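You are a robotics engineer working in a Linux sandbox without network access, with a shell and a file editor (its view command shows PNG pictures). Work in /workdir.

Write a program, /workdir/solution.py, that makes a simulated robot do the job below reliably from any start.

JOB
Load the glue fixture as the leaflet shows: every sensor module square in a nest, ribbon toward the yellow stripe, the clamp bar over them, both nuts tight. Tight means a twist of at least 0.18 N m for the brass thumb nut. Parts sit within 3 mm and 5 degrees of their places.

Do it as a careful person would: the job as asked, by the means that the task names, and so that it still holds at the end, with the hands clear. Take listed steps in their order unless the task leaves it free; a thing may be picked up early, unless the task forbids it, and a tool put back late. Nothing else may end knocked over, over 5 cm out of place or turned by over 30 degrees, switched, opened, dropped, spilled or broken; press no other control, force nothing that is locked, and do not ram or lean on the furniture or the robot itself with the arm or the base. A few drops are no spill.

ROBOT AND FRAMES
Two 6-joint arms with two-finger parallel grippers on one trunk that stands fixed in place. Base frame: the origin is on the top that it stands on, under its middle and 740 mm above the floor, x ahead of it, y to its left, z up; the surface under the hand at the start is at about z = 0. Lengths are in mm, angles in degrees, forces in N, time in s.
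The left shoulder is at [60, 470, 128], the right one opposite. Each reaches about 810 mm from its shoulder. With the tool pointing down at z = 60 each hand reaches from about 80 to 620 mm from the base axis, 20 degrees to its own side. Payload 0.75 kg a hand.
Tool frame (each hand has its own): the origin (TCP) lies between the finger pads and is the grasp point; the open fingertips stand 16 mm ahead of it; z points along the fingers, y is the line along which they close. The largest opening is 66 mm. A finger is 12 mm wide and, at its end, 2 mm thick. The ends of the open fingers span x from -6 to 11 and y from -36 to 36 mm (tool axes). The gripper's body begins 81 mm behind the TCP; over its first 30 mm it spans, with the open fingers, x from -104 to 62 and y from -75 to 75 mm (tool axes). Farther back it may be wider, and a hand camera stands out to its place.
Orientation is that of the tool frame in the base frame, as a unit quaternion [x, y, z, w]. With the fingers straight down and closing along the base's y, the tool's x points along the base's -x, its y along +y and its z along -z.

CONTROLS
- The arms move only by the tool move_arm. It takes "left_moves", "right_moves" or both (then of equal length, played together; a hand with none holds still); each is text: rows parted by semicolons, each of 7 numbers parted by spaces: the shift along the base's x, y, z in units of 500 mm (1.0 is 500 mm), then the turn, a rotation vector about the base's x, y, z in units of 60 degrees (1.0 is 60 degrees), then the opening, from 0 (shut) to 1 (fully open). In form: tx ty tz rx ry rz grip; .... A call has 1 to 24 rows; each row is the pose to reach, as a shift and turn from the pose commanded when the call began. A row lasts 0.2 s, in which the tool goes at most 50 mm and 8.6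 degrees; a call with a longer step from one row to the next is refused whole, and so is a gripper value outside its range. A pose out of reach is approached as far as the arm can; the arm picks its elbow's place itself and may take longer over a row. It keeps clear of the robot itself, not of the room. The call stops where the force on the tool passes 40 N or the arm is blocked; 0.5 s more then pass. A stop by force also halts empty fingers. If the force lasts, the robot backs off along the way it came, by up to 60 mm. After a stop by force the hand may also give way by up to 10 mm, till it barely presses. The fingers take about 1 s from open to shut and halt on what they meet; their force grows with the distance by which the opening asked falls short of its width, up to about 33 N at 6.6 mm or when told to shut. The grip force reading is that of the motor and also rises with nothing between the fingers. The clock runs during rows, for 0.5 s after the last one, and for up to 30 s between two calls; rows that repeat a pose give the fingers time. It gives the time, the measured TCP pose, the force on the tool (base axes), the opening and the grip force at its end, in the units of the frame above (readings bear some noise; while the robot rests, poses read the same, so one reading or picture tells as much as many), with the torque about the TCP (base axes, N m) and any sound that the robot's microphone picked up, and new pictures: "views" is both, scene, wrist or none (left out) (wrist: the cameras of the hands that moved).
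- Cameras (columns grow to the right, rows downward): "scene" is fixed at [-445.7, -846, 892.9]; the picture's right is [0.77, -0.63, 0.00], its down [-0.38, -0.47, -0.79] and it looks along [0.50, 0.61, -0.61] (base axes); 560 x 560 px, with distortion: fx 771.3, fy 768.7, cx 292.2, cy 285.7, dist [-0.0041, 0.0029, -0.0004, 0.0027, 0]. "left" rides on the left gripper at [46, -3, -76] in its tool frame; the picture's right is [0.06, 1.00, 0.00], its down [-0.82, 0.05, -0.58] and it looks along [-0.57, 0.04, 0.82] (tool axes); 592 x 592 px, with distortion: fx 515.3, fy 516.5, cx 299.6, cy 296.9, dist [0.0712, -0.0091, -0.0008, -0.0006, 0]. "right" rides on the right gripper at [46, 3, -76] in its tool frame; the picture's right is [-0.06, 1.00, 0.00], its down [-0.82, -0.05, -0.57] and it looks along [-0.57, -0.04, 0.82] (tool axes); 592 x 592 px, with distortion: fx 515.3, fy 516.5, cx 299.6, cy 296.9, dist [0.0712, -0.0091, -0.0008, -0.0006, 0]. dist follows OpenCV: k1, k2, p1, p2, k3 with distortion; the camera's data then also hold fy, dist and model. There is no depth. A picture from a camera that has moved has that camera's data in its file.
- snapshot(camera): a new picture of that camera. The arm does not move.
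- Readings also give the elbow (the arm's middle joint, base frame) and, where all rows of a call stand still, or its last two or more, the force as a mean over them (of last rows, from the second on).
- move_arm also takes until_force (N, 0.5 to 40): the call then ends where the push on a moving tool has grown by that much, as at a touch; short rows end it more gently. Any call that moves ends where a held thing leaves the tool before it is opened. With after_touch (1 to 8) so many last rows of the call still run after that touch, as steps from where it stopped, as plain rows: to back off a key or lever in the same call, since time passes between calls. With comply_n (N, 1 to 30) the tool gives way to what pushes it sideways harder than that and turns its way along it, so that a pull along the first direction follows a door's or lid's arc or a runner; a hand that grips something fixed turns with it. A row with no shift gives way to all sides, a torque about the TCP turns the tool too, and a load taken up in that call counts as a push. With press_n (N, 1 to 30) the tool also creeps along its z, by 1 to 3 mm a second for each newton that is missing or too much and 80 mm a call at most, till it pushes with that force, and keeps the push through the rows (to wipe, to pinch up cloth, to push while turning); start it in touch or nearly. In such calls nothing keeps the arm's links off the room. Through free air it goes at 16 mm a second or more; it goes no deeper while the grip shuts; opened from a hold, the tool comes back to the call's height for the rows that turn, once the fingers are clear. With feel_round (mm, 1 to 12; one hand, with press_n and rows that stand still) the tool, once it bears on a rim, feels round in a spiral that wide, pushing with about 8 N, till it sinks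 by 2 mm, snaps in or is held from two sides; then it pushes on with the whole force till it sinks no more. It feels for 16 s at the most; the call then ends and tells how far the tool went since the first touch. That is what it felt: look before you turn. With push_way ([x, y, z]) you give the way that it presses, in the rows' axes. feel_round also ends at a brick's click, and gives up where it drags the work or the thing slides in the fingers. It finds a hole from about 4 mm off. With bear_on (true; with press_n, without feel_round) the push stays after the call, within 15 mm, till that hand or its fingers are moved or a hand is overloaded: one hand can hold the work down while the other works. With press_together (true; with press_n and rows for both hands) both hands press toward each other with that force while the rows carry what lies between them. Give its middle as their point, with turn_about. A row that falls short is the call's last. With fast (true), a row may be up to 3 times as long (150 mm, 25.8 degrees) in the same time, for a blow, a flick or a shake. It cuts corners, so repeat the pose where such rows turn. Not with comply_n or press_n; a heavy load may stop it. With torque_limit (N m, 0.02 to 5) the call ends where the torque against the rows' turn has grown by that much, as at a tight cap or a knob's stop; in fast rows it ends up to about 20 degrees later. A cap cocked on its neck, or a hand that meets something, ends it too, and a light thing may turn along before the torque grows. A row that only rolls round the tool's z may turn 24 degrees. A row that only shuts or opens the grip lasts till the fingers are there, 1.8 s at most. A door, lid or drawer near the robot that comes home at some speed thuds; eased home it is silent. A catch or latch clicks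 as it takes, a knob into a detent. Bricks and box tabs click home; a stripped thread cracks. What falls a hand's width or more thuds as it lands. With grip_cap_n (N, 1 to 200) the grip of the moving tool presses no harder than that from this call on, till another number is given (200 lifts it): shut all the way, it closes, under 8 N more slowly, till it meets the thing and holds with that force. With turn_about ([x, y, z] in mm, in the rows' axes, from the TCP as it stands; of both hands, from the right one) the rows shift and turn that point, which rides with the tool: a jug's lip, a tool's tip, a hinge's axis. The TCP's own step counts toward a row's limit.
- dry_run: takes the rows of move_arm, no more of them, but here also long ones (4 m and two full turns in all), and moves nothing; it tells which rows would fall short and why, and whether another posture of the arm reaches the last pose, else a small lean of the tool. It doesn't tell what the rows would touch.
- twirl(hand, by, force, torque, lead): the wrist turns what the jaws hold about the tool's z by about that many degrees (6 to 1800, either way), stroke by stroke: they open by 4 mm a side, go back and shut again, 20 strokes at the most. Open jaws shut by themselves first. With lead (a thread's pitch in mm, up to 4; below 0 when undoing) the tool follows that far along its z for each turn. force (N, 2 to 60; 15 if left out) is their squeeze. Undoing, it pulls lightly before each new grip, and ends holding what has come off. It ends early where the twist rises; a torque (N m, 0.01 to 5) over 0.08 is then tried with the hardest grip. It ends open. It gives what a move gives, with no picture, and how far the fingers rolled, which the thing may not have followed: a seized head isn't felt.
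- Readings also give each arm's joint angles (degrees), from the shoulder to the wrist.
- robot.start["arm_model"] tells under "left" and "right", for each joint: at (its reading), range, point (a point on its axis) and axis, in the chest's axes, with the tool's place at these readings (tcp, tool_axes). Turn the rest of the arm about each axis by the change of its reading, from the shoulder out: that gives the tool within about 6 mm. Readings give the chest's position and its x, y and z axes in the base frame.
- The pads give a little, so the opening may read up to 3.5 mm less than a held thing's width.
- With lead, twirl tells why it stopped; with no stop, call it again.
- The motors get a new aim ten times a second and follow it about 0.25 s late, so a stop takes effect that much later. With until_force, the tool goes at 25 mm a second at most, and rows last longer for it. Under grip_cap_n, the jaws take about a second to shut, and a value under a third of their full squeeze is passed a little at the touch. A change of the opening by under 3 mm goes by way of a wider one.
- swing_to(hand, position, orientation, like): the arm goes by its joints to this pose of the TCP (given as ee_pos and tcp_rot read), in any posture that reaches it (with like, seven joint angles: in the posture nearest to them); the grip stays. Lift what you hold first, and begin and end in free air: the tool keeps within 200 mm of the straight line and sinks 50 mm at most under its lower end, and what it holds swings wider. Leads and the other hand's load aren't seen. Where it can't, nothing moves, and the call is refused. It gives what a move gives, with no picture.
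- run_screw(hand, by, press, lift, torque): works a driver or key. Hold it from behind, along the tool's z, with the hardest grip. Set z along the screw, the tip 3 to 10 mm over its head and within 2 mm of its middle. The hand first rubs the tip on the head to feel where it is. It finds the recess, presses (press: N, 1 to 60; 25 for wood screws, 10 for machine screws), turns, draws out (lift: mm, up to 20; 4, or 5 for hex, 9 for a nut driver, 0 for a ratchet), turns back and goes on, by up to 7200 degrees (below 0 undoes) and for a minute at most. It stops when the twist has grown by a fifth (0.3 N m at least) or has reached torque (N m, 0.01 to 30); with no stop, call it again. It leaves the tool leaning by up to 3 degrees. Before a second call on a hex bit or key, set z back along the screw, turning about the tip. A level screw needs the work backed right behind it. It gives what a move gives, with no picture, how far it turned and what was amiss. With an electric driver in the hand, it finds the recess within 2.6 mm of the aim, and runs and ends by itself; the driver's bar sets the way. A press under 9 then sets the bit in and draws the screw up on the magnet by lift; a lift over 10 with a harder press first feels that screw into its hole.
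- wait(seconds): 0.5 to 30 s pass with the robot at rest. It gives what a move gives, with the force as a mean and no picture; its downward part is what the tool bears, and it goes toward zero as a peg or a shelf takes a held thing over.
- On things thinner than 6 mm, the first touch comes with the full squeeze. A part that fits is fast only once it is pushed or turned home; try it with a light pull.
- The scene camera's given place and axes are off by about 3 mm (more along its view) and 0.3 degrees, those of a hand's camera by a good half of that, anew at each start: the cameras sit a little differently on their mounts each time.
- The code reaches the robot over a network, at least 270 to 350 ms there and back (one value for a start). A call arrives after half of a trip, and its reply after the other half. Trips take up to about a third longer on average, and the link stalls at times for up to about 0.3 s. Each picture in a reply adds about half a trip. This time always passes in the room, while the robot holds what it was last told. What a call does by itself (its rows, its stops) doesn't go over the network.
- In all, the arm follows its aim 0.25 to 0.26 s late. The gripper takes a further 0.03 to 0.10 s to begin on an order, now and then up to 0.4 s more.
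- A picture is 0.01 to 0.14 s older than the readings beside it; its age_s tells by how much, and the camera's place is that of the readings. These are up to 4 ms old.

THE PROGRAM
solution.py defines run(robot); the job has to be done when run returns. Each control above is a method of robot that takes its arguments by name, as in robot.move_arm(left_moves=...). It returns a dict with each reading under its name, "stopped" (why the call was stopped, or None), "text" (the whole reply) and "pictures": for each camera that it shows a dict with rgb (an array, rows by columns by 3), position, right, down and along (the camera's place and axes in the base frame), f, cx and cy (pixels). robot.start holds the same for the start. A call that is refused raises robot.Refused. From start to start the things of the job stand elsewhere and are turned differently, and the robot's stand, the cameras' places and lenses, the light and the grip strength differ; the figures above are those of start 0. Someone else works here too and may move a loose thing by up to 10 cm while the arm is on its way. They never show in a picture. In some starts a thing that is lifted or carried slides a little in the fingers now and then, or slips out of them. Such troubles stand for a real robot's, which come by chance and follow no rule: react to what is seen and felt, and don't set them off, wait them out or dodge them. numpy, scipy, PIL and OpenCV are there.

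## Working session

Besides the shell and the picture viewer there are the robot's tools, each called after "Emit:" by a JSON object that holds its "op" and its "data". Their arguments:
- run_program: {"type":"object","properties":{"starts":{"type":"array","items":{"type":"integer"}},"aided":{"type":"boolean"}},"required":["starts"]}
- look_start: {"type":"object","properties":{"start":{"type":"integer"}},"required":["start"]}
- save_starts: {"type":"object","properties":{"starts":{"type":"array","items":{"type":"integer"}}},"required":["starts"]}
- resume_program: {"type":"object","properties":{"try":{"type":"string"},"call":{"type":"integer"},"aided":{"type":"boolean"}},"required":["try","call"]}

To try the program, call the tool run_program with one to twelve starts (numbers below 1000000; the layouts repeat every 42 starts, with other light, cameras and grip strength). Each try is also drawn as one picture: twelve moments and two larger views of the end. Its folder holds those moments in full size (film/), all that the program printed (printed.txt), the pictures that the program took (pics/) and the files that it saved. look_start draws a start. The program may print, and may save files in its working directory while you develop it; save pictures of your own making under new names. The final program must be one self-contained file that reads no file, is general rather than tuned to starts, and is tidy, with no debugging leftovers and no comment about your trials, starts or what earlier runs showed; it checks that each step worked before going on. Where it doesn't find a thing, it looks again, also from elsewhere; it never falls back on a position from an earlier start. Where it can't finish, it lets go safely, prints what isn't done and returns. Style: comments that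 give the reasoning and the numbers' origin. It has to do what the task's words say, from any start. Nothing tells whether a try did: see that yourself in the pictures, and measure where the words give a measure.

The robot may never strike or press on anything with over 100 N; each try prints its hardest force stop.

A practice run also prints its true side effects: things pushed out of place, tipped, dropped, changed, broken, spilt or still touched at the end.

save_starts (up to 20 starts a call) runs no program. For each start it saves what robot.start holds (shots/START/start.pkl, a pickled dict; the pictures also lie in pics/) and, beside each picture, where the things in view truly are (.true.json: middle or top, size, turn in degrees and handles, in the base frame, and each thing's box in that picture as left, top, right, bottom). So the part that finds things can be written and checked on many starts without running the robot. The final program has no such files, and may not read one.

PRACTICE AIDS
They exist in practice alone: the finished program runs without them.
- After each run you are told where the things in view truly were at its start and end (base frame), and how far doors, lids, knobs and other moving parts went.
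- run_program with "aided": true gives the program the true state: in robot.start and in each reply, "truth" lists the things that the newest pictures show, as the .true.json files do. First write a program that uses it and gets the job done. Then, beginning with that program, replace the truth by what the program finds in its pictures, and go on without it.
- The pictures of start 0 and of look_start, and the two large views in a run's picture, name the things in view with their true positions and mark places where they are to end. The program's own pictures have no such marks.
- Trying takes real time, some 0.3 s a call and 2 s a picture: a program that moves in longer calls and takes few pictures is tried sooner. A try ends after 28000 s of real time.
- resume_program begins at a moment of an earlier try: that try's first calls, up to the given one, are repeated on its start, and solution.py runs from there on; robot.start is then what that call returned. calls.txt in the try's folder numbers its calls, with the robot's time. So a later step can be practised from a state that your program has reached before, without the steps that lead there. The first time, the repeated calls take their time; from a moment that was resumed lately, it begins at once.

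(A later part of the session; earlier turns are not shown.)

```bash
cd /workdir && cat src/50_scene.py src/60_planning.py
```

```text
# ---------------------------------------------------------------- what lies where


class Thing:
    """A thing at pose T. `count` tells on how many outline points that rests; `placed`, that it is where it belongs."""

    def __init__(self, kind, T, count=0):
        self.kind, self.T, self.count, self.placed = kind, T, count, False

    @property
    def place(self):
        return self.T[:3, 3]


class Calibration:
    """A Kalman filter for both arms' joint offsets and the fixture's x, y and yaw, fed with sights of the fixture.

    The offsets drift with the posture and the load, so the newest sight rules where the hand is working.
    """

    def __init__(self, arms, fixture):
        self.arms, self.fixture = arms, fixture
        self.covariance = np.diag(np.r_[np.full(12, 2.0), 100, 100, 20] ** 2)
        self.postures = {}

    def update(self, view, seen):
        arm, k = view.arm, 6 * self.arms.index(view.arm)
        own = slice(k, k + 6)
        travel = norm((view.read - self.postures.get(arm, view.read))[:5])
        self.postures[arm] = view.read
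        self.covariance[own, own] += np.eye(6) * (0.06 ** 2 + (0.004 * travel) ** 2)
        prior = np.r_[self.arms[0].offsets, self.arms[1].offsets, self.fixture.place[:2], yaw_of(self.fixture.T)]
        noise = seen.covariance + np.diag(np.repeat((0.15, 0.05), 3) ** 2)

        def miss(x):
            away = inv(view.camera_at(x[own]) @ seen.T) @ flat(x[12], x[13], 0, x[14])
            return np.r_[away[:3, 3], turn_of(away)]

        x = prior
        for _ in range(3):
            H = np.stack([miss(x + d) - miss(x) for d in 0.01 * np.eye(15)], 1) / 0.01
            gain = self.covariance @ H.T @ np.linalg.inv(H @ self.covariance @ H.T + noise)
            x = prior - gain @ (miss(x) + H @ (prior - x))
        self.covariance -= gain @ H @ self.covariance
        self.arms[0].offsets, self.arms[1].offsets, self.fixture.T = x[:6], x[6:12], flat(x[12], x[13], 0, x[14])


def level(T):
    return flat(*T[:3, 3], yaw_of(T))


# A fit counts as a sight of the thing from this share and number of outline points on. Look-alikes (a nest's rim,
# the trunk's foot, a bar that is matched one window off) stay below.
CONVINCING = {FIXTURE: (0.6, 150), MODULE: (0.5, 25), BAR: (0.62, 100), NUT: (0.8, 18)}


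def convincing(kind, seen):
    return seen.share > CONVINCING[kind][0] and seen.count >= CONVINCING[kind][1]


class Scene:
    """What is known of the bench: the fixture, the leaflet, the tray and the parts that are not in a hand."""

    def __init__(self, arms):
        self.arms, self.things = arms, [Thing(STAND, np.eye(4))]
        self.fixture = self.calibration = None
        self.lost = []  # where parts that have gone missing were last known to be

    def all(self, kind):
        return [thing for thing in self.things if thing.kind is kind]

    def loose(self, kind):
        return [thing for thing in self.all(kind) if not thing.placed]

    def lose(self, part):
        self.things.remove(part)
        self.lost.append(part.place)

    def on_fixture(self, point):
        x, y, _ = apply(inv(self.fixture.T), point)
        return abs(x) < 44 and abs(y) < 134

    def on_stud(self, T):
        """Whether a nut at pose T has its bore over a stud."""
        x, y, z = apply(inv(self.fixture.T), T[:3, 3])
        return min(np.hypot(x, y - stud) for stud in STUD_YS) < 3 and COLLAR_TOP < z < STUD_TOP

    def behind(self, view, leave_out=()):
        """The fingers, their load and the known things near the line of sight, as shapes in the camera."""
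        eye, load = inv(view.camera), view.arm.load
        shapes = [(thing.kind.shape, eye @ thing.T) for thing in self.things
                  if thing not in leave_out and thing.kind is not STAND and view.inside(view.pixels(thing.place), -900)]
        if load and load not in leave_out:
            shapes.append((load.kind.shape, inv(view.arm.mount) @ load.T))
        return shapes + [view.fingers]

    def measure(self, view, kind, guesses, spread, leave_out=(), rough=6.0):
        """The best fit from these poses, which may be `rough` mm off."""
        guesses = [inv(view.camera) @ T for T in guesses]
        distance = norm(guesses[0][:3, 3])
        if kind is NUT and distance < 140:
            fits = [fit_teeth(view, T, rough + 1.5) for T in guesses]
        else:
            picture, others = view.hues() if kind in (BAR, NUT) else view, self.behind(view, leave_out)
            reaches = np.geomspace(np.clip(rough * view.f / distance, 5, 24), 2, 6).round().astype(int)
            fits = [fit(picture, kind.shape, T, others, spread=spread, reaches=reaches) for T in guesses]
        return max(fits, key=lambda f: f.share * np.sqrt(f.count))

    def find_fixture(self, views):
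        """Finds the fixture in views whose cameras may still be some centimetres off, and calibrates the arms by it."""
        sights = [(view, self.measure(view, FIXTURE, [T], (30, 30, 30, 10, 10, 10), [self.fixture], 12))
                  for view in views for _, T in FIXTURE.spot([view], most=1, least=0.04)]
        for view, seen in sorted(sights, key=lambda sight: -sight[1].count):
            if seen.share > 0.75 and seen.count > 300:
                if self.fixture is None:
                    self.fixture = Thing(FIXTURE, level(view.camera @ seen.T))
                    self.calibration = Calibration(self.arms, self.fixture)
                    self.things.append(self.fixture)
                if abs(yaw_of(inv(self.fixture.T) @ view.camera @ seen.T)) < 20:
                    self.calibrate(view, seen)

    def calibrate(self, view, seen):
        before = self.fixture.T
        self.calibration.update(view, seen)
        for thing in self.things:
            if thing.placed:
                thing.T = self.fixture.T @ inv(before) @ thing.T

    def locate_hand(self, view):
        """Sets the arm's offsets by the fixture, and tells whether this view shows enough of it."""
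        seen = self.measure(view, FIXTURE, [self.fixture.T], (8, 8, 8, 3, 3, 3), [self.fixture], 4)
        if convincing(FIXTURE, seen):
            self.calibrate(view, seen)
        return convincing(FIXTURE, seen)

    def find_bystanders(self, views):
        """The leaflet and the tray only have to be kept clear of, so their rough places will do."""
        for kind in (LEAFLET, TRAY):
            for _, T in kind.spot(views, most=1, least=0.3):
                self.things = [thing for thing in self.things if thing.kind is not kind] + [Thing(kind, T)]

    def hidden(self, view, point, kinds=(LEAFLET, STAND)):
        """Whether the line of sight to a point meets a thing of these kinds."""
        eye = inv(view.camera)
        shapes = [(thing.kind.shape, eye @ thing.T) for thing in self.things if thing.kind in kinds]
        return np.isfinite(cast(shapes, unit(apply(eye, [point])))[0][0])

    def fit_part(self, view, kind, T, leave_out):
        """The part that lies near pose T as this view shows it, or None."""
        guesses, tilt = [T], 10 if self.on_fixture(T[:3, 3]) else 2
        if kind is MODULE:
            # From afar a module is little more than a grey box, so its ribbon's end is told by trying both.
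            matches = align_module(view, [level(T) @ flat(0, 0, 0, yaw) for yaw in range(0, 360, 10)])
            if matches[0][0] < 0.4:
                return None
            guesses = [matches[0][1], next(U for _, U in matches if abs(yaw_of(inv(U) @ matches[0][1])) > 120)]
        spread = (20, 20, 5, tilt, tilt, 0.01 if kind is NUT else 20)
        seen = self.measure(view, kind, guesses, spread, leave_out, 3 if kind is MODULE else 6)
        seen = self.measure(view, kind, [view.camera @ seen.T], spread, leave_out, 2)
        part = Thing(kind, view.camera @ seen.T, seen.count)
        return part if convincing(kind, seen) and tilt_of(part.T) < 8 + 1.5 * tilt else None

    def detect(self, view, kind, near=None, within=None):
        """Adds the loose parts of this kind that the view shows, or betters the places of those already known."""
        eye = view.camera[:3, 3]
        for _, T in kind.spot([view], near=near, within=within, most=2 if kind is BAR else 6):
            # The pattern was sought at table height; along the same line of sight it may lie on the fixture.
            top = T[:3, 3] + (0, 0, kind.top)
            raised = top + (eye - top) * NEST_FLOOR / (eye - top)[2]
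            if self.on_fixture(raised):
                T[:3, 3] = raised - (0, 0, kind.top - 2)
            same = self.at(kind, T)
            # Parts printed on the leaflet do not count.
            if self.hidden(view, top) or any(thing.placed for thing in same):
                continue
            part = self.fit_part(view, kind, T, same)
            same = self.at(kind, part.T) if part else []
            if part and all(part.count > thing.count and not thing.placed for thing in same):
                self.things = [thing for thing in self.things if thing not in same] + [part]

    def at(self, kind, T):
        """The known parts that a part at pose T would be the same as: two of them cannot lie that close."""
        return [thing for thing in self.all(kind) if norm((thing.place - T[:3, 3])[:2]) < min(kind.radius + 8, 90)]

    def gaps(self, balls, leave_out=(), limit=30.0):
        """The distance from these balls to each thing; that to the bystanders less the doubt about their places."""
        doubt = {LEAFLET: 12, TRAY: 2}
        return np.array([limit] + [thing.kind.shape.gap(thing.T, balls, limit + doubt.get(thing.kind, 0))
                                   - doubt.get(thing.kind, 0) for thing in self.things if thing not in leave_out])


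# ---------------------------------------------------------------- planning
CARRY = 66.0  # the fingertips' height on the way: what they hold clears the studs (44) and an askew module (47)
NEAR_BASE = 225.0  # nearer to its shoulder than this, the robot refuses some of a hand's poses


def tips_of(T):
    return apply(T, (TIP_X, 0, TIP_Z))


def raised(T, height=CARRY):
    return moved(T, z=max(height - tips_of(T)[2], 0))


class Grasp:
    """A way to grip a part across `width`: T is the tool's pose in the part's frame. Leaning lengthens the reach.

    The tips are `height` over the part's underside: a module's must end above its nest's rim (4.3 mm), and a nut's
    must reach below its disc (5 mm). A nut sits near the wrist's axis, to be spun; the others between the tips' middles.
    """

    def __init__(self, kind, turn, lean, width, cost=0, along=0):
        self.lean, self.width, self.cost = lean, width, cost + abs(lean) / 6
        height = {MODULE: 6.2, BAR: 2.5, NUT: 2.8}[kind] + 0.06 * abs(lean)
        tips = pose((-0.7 if kind is NUT else -TIP_X, 0, -TIP_Z))
        self.T = flat(0, along, height, turn) @ pose(turn=(0, lean, 0)) @ DOWN @ tips


LEANS = (0, 12, -12, 24, -24, 36, -36)
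GRASPS = {
    MODULE: [Grasp(MODULE, turn, lean, width, cost) for lean in LEANS[:5]
             for turn, width, cost in ((0, 20.3, 0), (180, 20.3, 0), (90, 32.5, 2), (-90, 32.5, 2))],
    BAR: [Grasp(BAR, turn, lean, 45.8) for lean in LEANS[:5] for turn in (90, -90)],
    NUT: [Grasp(NUT, turn, lean, NUT_WIDTH) for lean in LEANS[:3] for turn in range(0, 360, 30)],
}
# These only serve to get a part out of a tight spot: askew, leaning far, or off its middle.
ROUGH_GRASPS = {
    MODULE: [Grasp(MODULE, turn + skew, lean, width, abs(skew) / 5) for lean in LEANS for skew in (0, 15, -15, 30, -30)
             for turn, width in ((0, 20.3), (180, 20.3), (90, 32.5), (-90, 32.5))],
    BAR: [Grasp(BAR, turn, lean, 45.8, abs(along) / 5, along)
          for lean in LEANS for turn in (90, -90) for along in (0, 25, -25, 50, -50, 80, -80)],
    NUT: [Grasp(NUT, turn, lean, NUT_WIDTH) for lean in LEANS[3:] for turn in range(0, 360, 30)],
}


def body_balls(kind):
    """Points that fill a part's bounding box, as balls."""
    lines = [np.linspace(a, b, int((b - a) / 9) + 2) for a, b in zip(kind.low, kind.high)]
    return np.stack(np.meshgrid(*lines, 0), -1).reshape(-1, 4)


def carried(T, balls):
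    return np.c_[apply(T, balls[:, :3]), balls[:, 3]]


class Planner:
    """Chooses hands, grips and ways that the arms can reach and that keep clear of everything known."""

    def __init__(self, scene):
        self.scene = scene
        self.failures = []  # arms and tool poses with which a step has failed

    def gaps(self, arm, q, balls, leave_out=()):
        """The distances from the forearm and from balls that ride with the tool to each thing."""
        forearm = np.array([(x, 0, 0, 36) for x in (150, 200, 250)])
        balls = np.vstack([carried(forward(arm.side, q), balls), carried(elbow_frame(arm.side, q), forearm)])
        return self.scene.gaps(balls, leave_out)

    def strain(self, arm, poses, balls, leave_out=()):
        """What it costs to work in these tool poses: more with little room, a stretched elbow or a wrist near its end."""
        postures = [reach(arm.side, T) for T in poses]
        if any(q is None for q in postures):
            return np.inf
        gaps = np.min([self.gaps(arm, q, balls, leave_out) for q in postures], axis=0)
        stretch = max(ramp(q[2], 62, 34) * 5 + ramp(abs(q[5]), 150, 169) * 3 for q in postures)
        return np.inf if gaps.min() < 0.3 else stretch + (12 / (gaps + 2) - 12 / 32).sum()

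    def access(self, arm, part, T, grasp):
        """The (strain, opening) for gripping a part, or letting it go, where it lies at pose T."""
        tool = T @ grasp.T
        if part.kind is NUT and self.scene.on_stud(T):
            # A leaning hand cannot spin it, and the camera has to look along the fixture to find the stud.
            if grasp.lean or tool[:2, 0] @ unit((T - self.scene.fixture.T)[:2, 3]) < 0.7:
                return np.inf, 0
        cost = grasp.cost / 2 + sum(4 for hand, U in self.failures if hand is arm and rows_between(U, tool) < 1)
        best = (np.inf, 0)
        for room, extra in ((18, 0), (8, 3)):
            if best[0] > cost + extra + 2:
                strain = self.strain(arm, [tool, raised(tool)], hand_balls(grasp.width + room), [part])
                best = min(best, (strain + cost + extra, grasp.width + room))
        refused = np.isfinite(best[0]) and norm(outward_of(arm.side, tool)) < NEAR_BASE and not arm.allowed(tool)
        return (np.inf, 0) if refused else best

    def options(self, part, T):
        """The strain of each arm with each grasp."""
        return np.array([[self.access(arm, part, T, grasp)[0] for grasp in GRASPS[part.kind]] for arm in self.scene.arms])

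    def direct(self, part, starts, ends):
        """The best (cost, arm, grasp) from the options at the start and at the end."""
        grasps = GRASPS[part.kind]
        if part.kind is NUT:  # it is round, so the hand may arrive turned any way
            leans = np.array([grasp.lean for grasp in grasps])
            ends = np.transpose([ends[:, leans == lean].min(1) for lean in leans])
        hand, k = np.unravel_index((starts + ends).argmin(), starts.shape)
        return (starts + ends)[hand, k], self.scene.arms[hand], grasps[k]

    def free_spots(self, part, places):
        """Poses on the table at these places where the part would lie well clear of all else, with their costs."""
        yaws = (0,) if part.kind is NUT else (0, 180, 30, 210, -30, 150, 60, 240, -60, 120, 90, -90)
        spots = [flat(x, y, 0, yaw_of(self.scene.fixture.T) + yaw) for x, y in places for yaw in yaws
                 if norm((x, abs(y)) - SHOULDER[:2]) > NEAR_BASE + 15]
        balls = body_balls(part.kind)
        gaps = [self.scene.gaps(carried(T, balls[balls[:, 2] == 0]), [part]).min() for T in spots]
        return [((30 - gap) / 5, T) for gap, T in zip(gaps, spots) if gap > 12]

    def transfer(self, part, goal):
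        """The next move toward a goal as (cost, arm, grasp, spot): straight there, or to a spot where it is taken anew."""
        starts, ends = self.options(part, part.T), self.options(part, goal)
        best = (*self.direct(part, starts, ends), None)
        relay = 8  # the cost of setting down and picking up once more
        if best[0] > relay + 4 and np.isfinite(starts).any() and np.isfinite(ends).any():
            # Both hands reach a band along the middle of the bench.
            spots = self.free_spots(part, [(x, y) for x in range(90, 400, 30) for y in range(-90, 91, 30)])
            spots.sort(key=lambda spot: spot[0] + np.hypot(spot[1][0, 3] - 60, abs(spot[1][1, 3]) + 470) / 20)
            for k, (cost, T) in enumerate(spots):
                if k > 12 and np.isfinite(best[0]) or k > 80:
                    break
                between = self.options(part, T)
                first, second = self.direct(part, starts, between), self.direct(part, between, ends)
                total = relay + cost + first[0] + second[0]
                if total < best[0]:
                    best = (total, *first[1:], T)
        return best

    def route(self, arm, T):
        """Joint angles from where the arm is to a tool pose, drawing the hand in and up as far as things require."""
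        start, goal = arm.joints, reach(arm.side, T, 0)
        if goal is None:
            raise Trouble(f"the {arm.name} arm does not reach {T[:3, 3].round()}")
        balls = hand_balls(arm.width)[::-1]
        if arm.load:
            balls = np.vstack([balls, carried(arm.load.T, body_balls(arm.load.kind))])
        needed = np.minimum(np.minimum(self.gaps(arm, start, balls), self.gaps(arm, goal, balls)) - 2, 10)

        def drawn(q, radius, rise):
            U = forward(arm.side, q)
            out = outward_of(arm.side, U)
            return reach(arm.side, moved(U, *(unit(out) * (np.clip(norm(out), *radius) - norm(out)) + (0, 0, rise))), 0)

        def sweep(a, b):
            """The joints move evenly, but the height is held to its straight course."""
            heights = forward(arm.side, a)[2, 3], forward(arm.side, b)[2, 3]
            path = subdivided([a, b], 4.0)
            poses = [forward(arm.side, q) for q in path]
            return [reach(arm.side, moved(U, z=np.interp(k + 1, (0, len(path)), heights) - U[2, 3]), 0)
                    for k, U in enumerate(poses)]

        for rise in (0, 40, 100, 200):
            for radius in ((NEAR_BASE, 999), (NEAR_BASE, 450), (270, 380), (300, 300), (0, 999)):
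                corners = [start, drawn(start, radius, rise), drawn(goal, radius, rise), goal]
                if any(q is None for q in corners):
                    continue
                path = [q for a, b in zip(corners, corners[1:]) for q in sweep(a, b)]
                if all(q is not None and (self.gaps(arm, q, balls) > needed).all() for q in path):
                    return path
        raise Trouble(f"the {arm.name} arm finds no clear way to {T[:3, 3].round()}")

    def stroke(self, arm):
        """The least and the greatest twist of the wrist through which the gripper's body can spin where it is."""
        def room(twist):
            return self.gaps(arm, np.r_[arm.joints[:5], -arm.side * twist], balls[balls[:, 3] > 0]).min()

        balls = hand_balls(FULL_OPENING)
        needed = min(12, room(arm.twist) - 5)
        blocked = [twist for twist in range(-180, 181, 10) if abs(twist) > 170 or room(twist) < needed]
        return max(t for t in blocked if t < arm.twist) + 20, min(t for t in blocked if t > arm.twist) - 20

    def viewpoint(self, arm, point, distance, roll):
        """The best (cost, tool pose) that shows a point steeply and clear of the fingers, the wrist near this roll."""
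        sight = arm.mount[:3, :3] @ unit(np.array([0, -0.2, 1]))
        balls, best = hand_balls(FULL_OPENING), (np.inf, None)
        for lean in (-22, -5, 10):
            for heading in range(0, 360, 30):
                T = flat(0, 0, 0, heading) @ pose(turn=(0, -lean, 0)) @ DOWN
                T[:3, 3] = point - T[:3, :3] @ (arm.mount[:3, 3] + distance * sight)
                cost = self.strain(arm, [T], balls) + abs(lean + 22) / 10
                if np.isfinite(cost):
                    best = min(best, (cost + abs(reach(arm.side, T)[5] - roll) / 25, T), key=lambda b: b[0])
        return best
```

```bash
cd /workdir && cat src/70_handling.py
```

```text
# ---------------------------------------------------------------- handling parts


def around_shoulder(arm, bearing, radius, height, roll, lean):
    """Joint angles for a tool pose in the arm's own polar terms; a bearing of 90 points to the other arm."""
    T = flat(SHOULDER[0], SHOULDER[1] * arm.side, 0, -arm.side * bearing) @ pose((radius, 0, height), (0, -lean, 0))
    return inverse(arm.side, T @ DOWN @ flat(0, 0, 0, -arm.side * roll))


def misfit(kind, T, goal):
    """How far a part at pose T is off its goal: sideways at its worst end, and in height at its highest end."""
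    away = inv(goal) @ T
    ends = np.array({MODULE: box(-17, 17, -11, 11, 0, 0), BAR: [(0, y, 0) for y in STUD_YS], NUT: [(0, 0, 0)]}[kind])
    shifts = apply(away, ends) - ends
    return np.hypot(*shifts[:, :2].T).max(), shifts[:, 2].max()


class Worker:
    """The skills: going, looking, picking up and putting down. One arm works while the other is parked."""

    def __init__(self, robot):
        self.robot = robot
        self.arms = [Arm(robot, name) for name in ("left", "right")]
        self.scene = Scene(self.arms)
        self.planner = Planner(self.scene)

    def rise(self, arm, height=CARRY):
        if tips_of(arm.tool)[2] < height - 8:
            arm.move(raised(arm.tool, height), pace=0.5)

    def park(self, arm):
        q = around_shoulder(arm, 0, 280, 300, -60, 10)
        if np.abs(q - arm.joints).max() > 12:
            self.rise(arm)
            arm.follow(self.planner.route(arm, forward(arm.side, q)))

    def travel(self, arm, T):
        self.park(self.arms[1 - self.arms.index(arm)])
        self.rise(arm)
        arm.follow(self.planner.route(arm, T))

    def look(self, arm):
        """Takes a picture, and measures by it how the load sits in the fingers and where the hand is."""
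        view = arm.look()
        if arm.load and arm.width < 12:
            raise Trouble(f"the {arm.load.kind.name} has left the fingers")
        view.load_seen = arm.load is not None and self.measure_load(view)
        view.located = self.scene.locate_hand(view)
        return view

    def measure_load(self, view):
        load, arm = view.arm.load, view.arm
        # The pads fix the part across them; it may slide along them and swing about the line between them.
        axes = np.abs(load.T[:3, :3].T)
        spread = np.r_[axes @ (5, 0.7, 3), axes @ (1.5, 8, 1.5)]
        for rough, swings in ((1.5, [0]), (5, [0, 10, -10])):
            guesses = [arm.tool @ pose((0, 0, 12), (0, swing, 0)) @ pose((0, 0, -12)) @ load.T for swing in swings]
            seen = self.scene.measure(view, load.kind, guesses, spread, [load], rough)
            if seen.share > (0.8 if load.kind is NUT else 0.5):
                load.T = arm.mount @ seen.T
                return True
        return False

    def sight(self, arm, part):
        """Measures a part anew from close by. If it is no longer as planned for, it is sought and the plan dropped."""
        view = self.look(arm)
        if part.kind is NUT and self.scene.on_stud(part.T):
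            return  # the stud tells its place, and the fingers will tell whether it is there
        seen = self.scene.fit_part(view, part.kind, part.T, [part])
        if seen is None:
            self.scene.lose(part)
            self.scene.detect(view, part.kind)
            raise Trouble(f"the {part.kind.name} is not where it was")
        away = inv(part.T) @ seen.T
        part.T, part.count = seen.T if self.scene.on_fixture(seen.place) else level(seen.T), seen.count
        if norm(away[:2, 3]) > 25 or abs(yaw_of(away)) > 15:
            raise Trouble(f"the {part.kind.name} lies otherwise than it seemed")

    def approach(self, arm, part, grasp):
        """Brings the open fingers down on either side of a part, measuring it twice on the way."""
        def over():
            """The grip's pose, but with the tips just over the part's top."""
            return raised(part.T @ grasp.T, part.place[2] + part.kind.high[2] + 4)

        arm.opening = FULL_OPENING
        self.travel(arm, raised(part.T @ grasp.T, CARRY + part.place[2]))
        self.sight(arm, part)
        strain, arm.opening = self.planner.access(arm, part, part.T, grasp)
        if not np.isfinite(strain):
            arm.opening = FULL_OPENING
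            raise Trouble(f"there is no room to grip the {part.kind.name} that way")
        arm.move(moved(over(), z=5), pace=0.6)
        self.sight(arm, part)
        arm.move(over(), pace=2 * SLOW)
        arm.settle(part.T @ grasp.T)

    def grip(self, arm, part, least, most):
        arm.set_opening(0)
        if arm.width < 12:
            self.scene.lose(part)
        # The pads give, so the opening reads up to 3.5 mm less than the width.
        if not least - 4 < arm.width < most + 1.5:
            raise Trouble(f"the fingers did not shut on the {part.kind.name} as they should")

    def take(self, arm, part, least, most):
        self.grip(arm, part, least, most)
        self.scene.things.remove(part)
        held = inv(arm.tool) @ part.T
        held[1, 3] = 0  # the fingers have centred it
        arm.load = Thing(part.kind, held)

    def pick(self, arm, part, grasp):
        self.approach(arm, part, grasp)
        self.take(arm, part, grasp.width, grasp.width)
        arm.move(moved(arm.tool, z=12), pace=0.3)
        if not self.look(arm).load_seen:
            raise Trouble(f"the {part.kind.name} does not sit in the fingers as it should")

    def fetch(self, part):
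        """Brings a part that no proper grip reaches to a free spot, held any way."""
        cost, arm, grasp = min(((self.planner.access(arm, part, part.T, grasp)[0], arm, grasp)
                                for arm in self.arms for grasp in ROUGH_GRASPS[part.kind]), key=lambda way: way[0])
        if not np.isfinite(cost):
            raise Trouble(f"no hand can get at the {part.kind.name}")
        self.planner.failures.append((arm, part.T @ grasp.T))
        self.approach(arm, part, grasp)
        self.take(arm, part, grasp.width, grasp.width + 15)
        self.put_aside(arm)

    def release(self, arm):
        """Opens by a few mm a side, the push taken away first. Returns the part as it is believed to lie."""
        part = Thing(arm.load.kind, arm.tool @ arm.load.T)
        arm.relax()
        arm.load = None
        arm.set_opening(arm.width + 12)
        self.scene.things.append(part)
        return part

    def let_go(self, arm):
        part = self.release(arm)
        arm.move(raised(arm.tool, part.place[2] + part.kind.high[2] + 6), pace=0.4)
        return part

    def set_down(self, arm, T):
        """Puts the load on the table at pose T."""
        self.travel(arm, raised(T @ inv(arm.load.T)))
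        self.look(arm)
        arm.move(moved(T @ inv(arm.load.T), z=14), pace=0.6)
        self.look(arm)
        tool = T @ inv(arm.load.T)
        arm.move(moved(tool, z=5), pace=SLOW)
        for depth in range(0, 15, 3):  # the table has it when the hand stops following
            arm.move(moved(tool, z=-depth), touching=True, pace=SLOW)
            if arm.tool[2, 3] - tool[2, 3] + depth > 2.5:
                break
        part = self.let_go(arm)
        part.T = level(part.T)
        self.sight(arm, part)

    def put_aside(self, arm):
        """Sets the load down on the nearest free spot that this grip reaches with ease."""
        here, balls = arm.tool[:2, 3], hand_balls(arm.width + 12)
        places = sorted(((x, y) for x in range(90, 500, 40) for y in range(-400, 401, 40)), key=lambda p: norm(p - here))
        best = (np.inf, None)
        for cost, T in self.planner.free_spots(arm.load, places[:90]):
            cost += norm(T[:2, 3] - here) / 40
            if cost < best[0]:
                tool = T @ inv(arm.load.T)
                best = min(best, (cost + self.planner.strain(arm, [tool, raised(tool)], balls), T), key=lambda b: b[0])
        if best[1] is None:
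            raise Trouble(f"there is no free spot for the {arm.load.kind.name}")
        self.set_down(arm, best[1])

    def off_slot(self, arm, slot):
        """Looks, and tells how far the load is off a pose in the fixture's frame: sideways and in height."""
        view = self.look(arm)
        if not view.load_seen or not view.located:
            raise Trouble(f"the {'fixture' if view.load_seen else arm.load.kind.name} does not show as it should")
        return misfit(arm.load.kind, arm.tool @ arm.load.T, self.scene.fixture.T @ slot)

    def tool_for(self, arm, slot, height=0.0):
        return self.scene.fixture.T @ moved(slot, z=height) @ inv(arm.load.T)

    def align(self, arm, slot, height, within):
        """Holds the load this high over its slot, correcting by the camera till it is `within` so many mm of it."""
        arm.move(self.tool_for(arm, slot, height + 9), pace=0.5)
        self.off_slot(arm, slot)
        arm.move(self.tool_for(arm, slot, height + 4), pace=SLOW)
        for _ in range(4):
            arm.settle(self.tool_for(arm, slot, height))
            sideways, above = self.off_slot(arm, slot)
            if sideways < within:
                break
        return above

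    def lower(self, arm, slot, above, home):
        """Lowers the load, pressing no more than 7 mm of the arm's give (some 10 N), and tells whether it got home."""
        stuck = 0
        while stuck < 4:
            step = min(above - home + 4, 7) - (arm.tool[2, 3] - arm.aim[2, 3])
            if step > 0.5:
                arm.move(moved(arm.aim, z=-step), touching=True, pace=SLOW)
            before, above = above, self.off_slot(arm, slot)[1]
            if above < home and before < home + 4:
                return True
            if above > before - 1.5:  # it rests on an edge, and the camera tells which way it has to slide
                stuck += 1
                arm.nudge(self.tool_for(arm, slot), touching=True)
        return False

    def insert(self, arm, slot, entry, within):
        """Lowers the load into a slot that begins to guide it at the height `entry`."""
        self.travel(arm, raised(self.tool_for(arm, slot, entry + 22)))
        self.off_slot(arm, slot)
        for _ in range(3):
            # Tips that hold a module too low come down on the rim first; it then drops the last bit when let go.
            early = entry - apply(inv(arm.load.T), (TIP_X, 0, TIP_Z))[2] if arm.load.kind is MODULE else 0
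            if self.lower(arm, slot, self.align(arm, slot, entry + 2.5, within), np.clip(early + 1.2, 2.2, 3.8)):
                return
            arm.move(self.tool_for(arm, slot, entry + 22), pace=0.3)
        raise Trouble(f"the {arm.load.kind.name} does not go in")

    def takes_thread(self, arm):
        """Turns the nut in the fingers with a light push and tries it with a light pull, which lifts a loose one."""
        arm.move(moved(arm.aim, z=-4), touching=True, pace=SLOW)
        turn = self.planner.stroke(arm)[1] - arm.twist
        arm.roll(turn, 10, torque_limit=0.15)
        arm.relax()
        height = arm.tool[2, 3]
        arm.move(moved(arm.tool, z=7), touching=True, pace=SLOW)
        return arm.tool[2, 3] < height + 3

    def start_nut(self, arm, slot):
        """Sets the nut on its stud, whose tip enters 2 mm before the thread begins, and turns it till it holds."""
        entry = STUD_TOP - slot[2, 3]
        for _ in range(4):
            self.travel(arm, raised(self.tool_for(arm, slot, entry + 22)))
            self.off_slot(arm, slot)
            above = self.align(arm, slot, entry + 2.5, 0.5)
            arm.move(moved(arm.aim, z=entry - 2 - above), touching=True, pace=SLOW)
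            low, high = self.planner.stroke(arm)
            if arm.twist > max(high - 180, low):  # wind back, to have half a turn for finding the thread
                arm.roll(max(high - 180, low) - arm.twist, 10)
            if self.takes_thread(arm):
                return self.release(arm)
        raise Trouble("the thumb nut does not take the thread")

    def turn_nut(self, arm, nut, slot, turn, step, torque):
        """One stroke of the wrist with the hand centred anew. Tells whether the nut resisted with this torque."""
        low, high = self.planner.stroke(arm)
        if arm.twist > max(high - turn, low) + 1:
            arm.roll(low - arm.twist)
        # With the tips 5 mm over the bar, the pads span the nut's disc all the way down.
        x, y, z = (self.scene.fixture.T @ slot)[:3, 3]
        arm.settle(flat(x, y, z + 5 + TIP_Z, yaw_of(arm.tool @ DOWN)) @ DOWN)
        self.grip(arm, nut, NUT_WIDTH, NUT_WIDTH)
        resisted = arm.roll(min(turn, high - arm.twist), step, torque_limit=torque)
        arm.relax()
        arm.set_opening(NUT_WIDTH + 12)
        return resisted

    def run_down(self, arm, nut, slot):
        """Runs a started nut down its 6 turns and tightens it. (The robot's twirl lets so soft an arm sink and wander.)

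        Near 0.3 N m the pads slip and the hand begins to roll off the nut, so the last strokes are short and slow.
        The nut has to resist twice with well over the 0.18 N m asked; only a weak grip settles for 0.2.
        """
        low, high = self.planner.stroke(arm)
        strokes, resisted = int(7 * 360 / max(high - low, 30)) + 1, 0
        for torques in np.linspace(0.27, 0.2, 12).reshape(3, 4):
            if not any(self.turn_nut(arm, nut, slot, 360, 10, 0.08) for _ in range(strokes)):
                break
            for torque in torques:
                resisted += self.turn_nut(arm, nut, slot, 14, 2, torque)
                if resisted == 2:
                    return
        raise Trouble("the thumb nut does not come tight")
```

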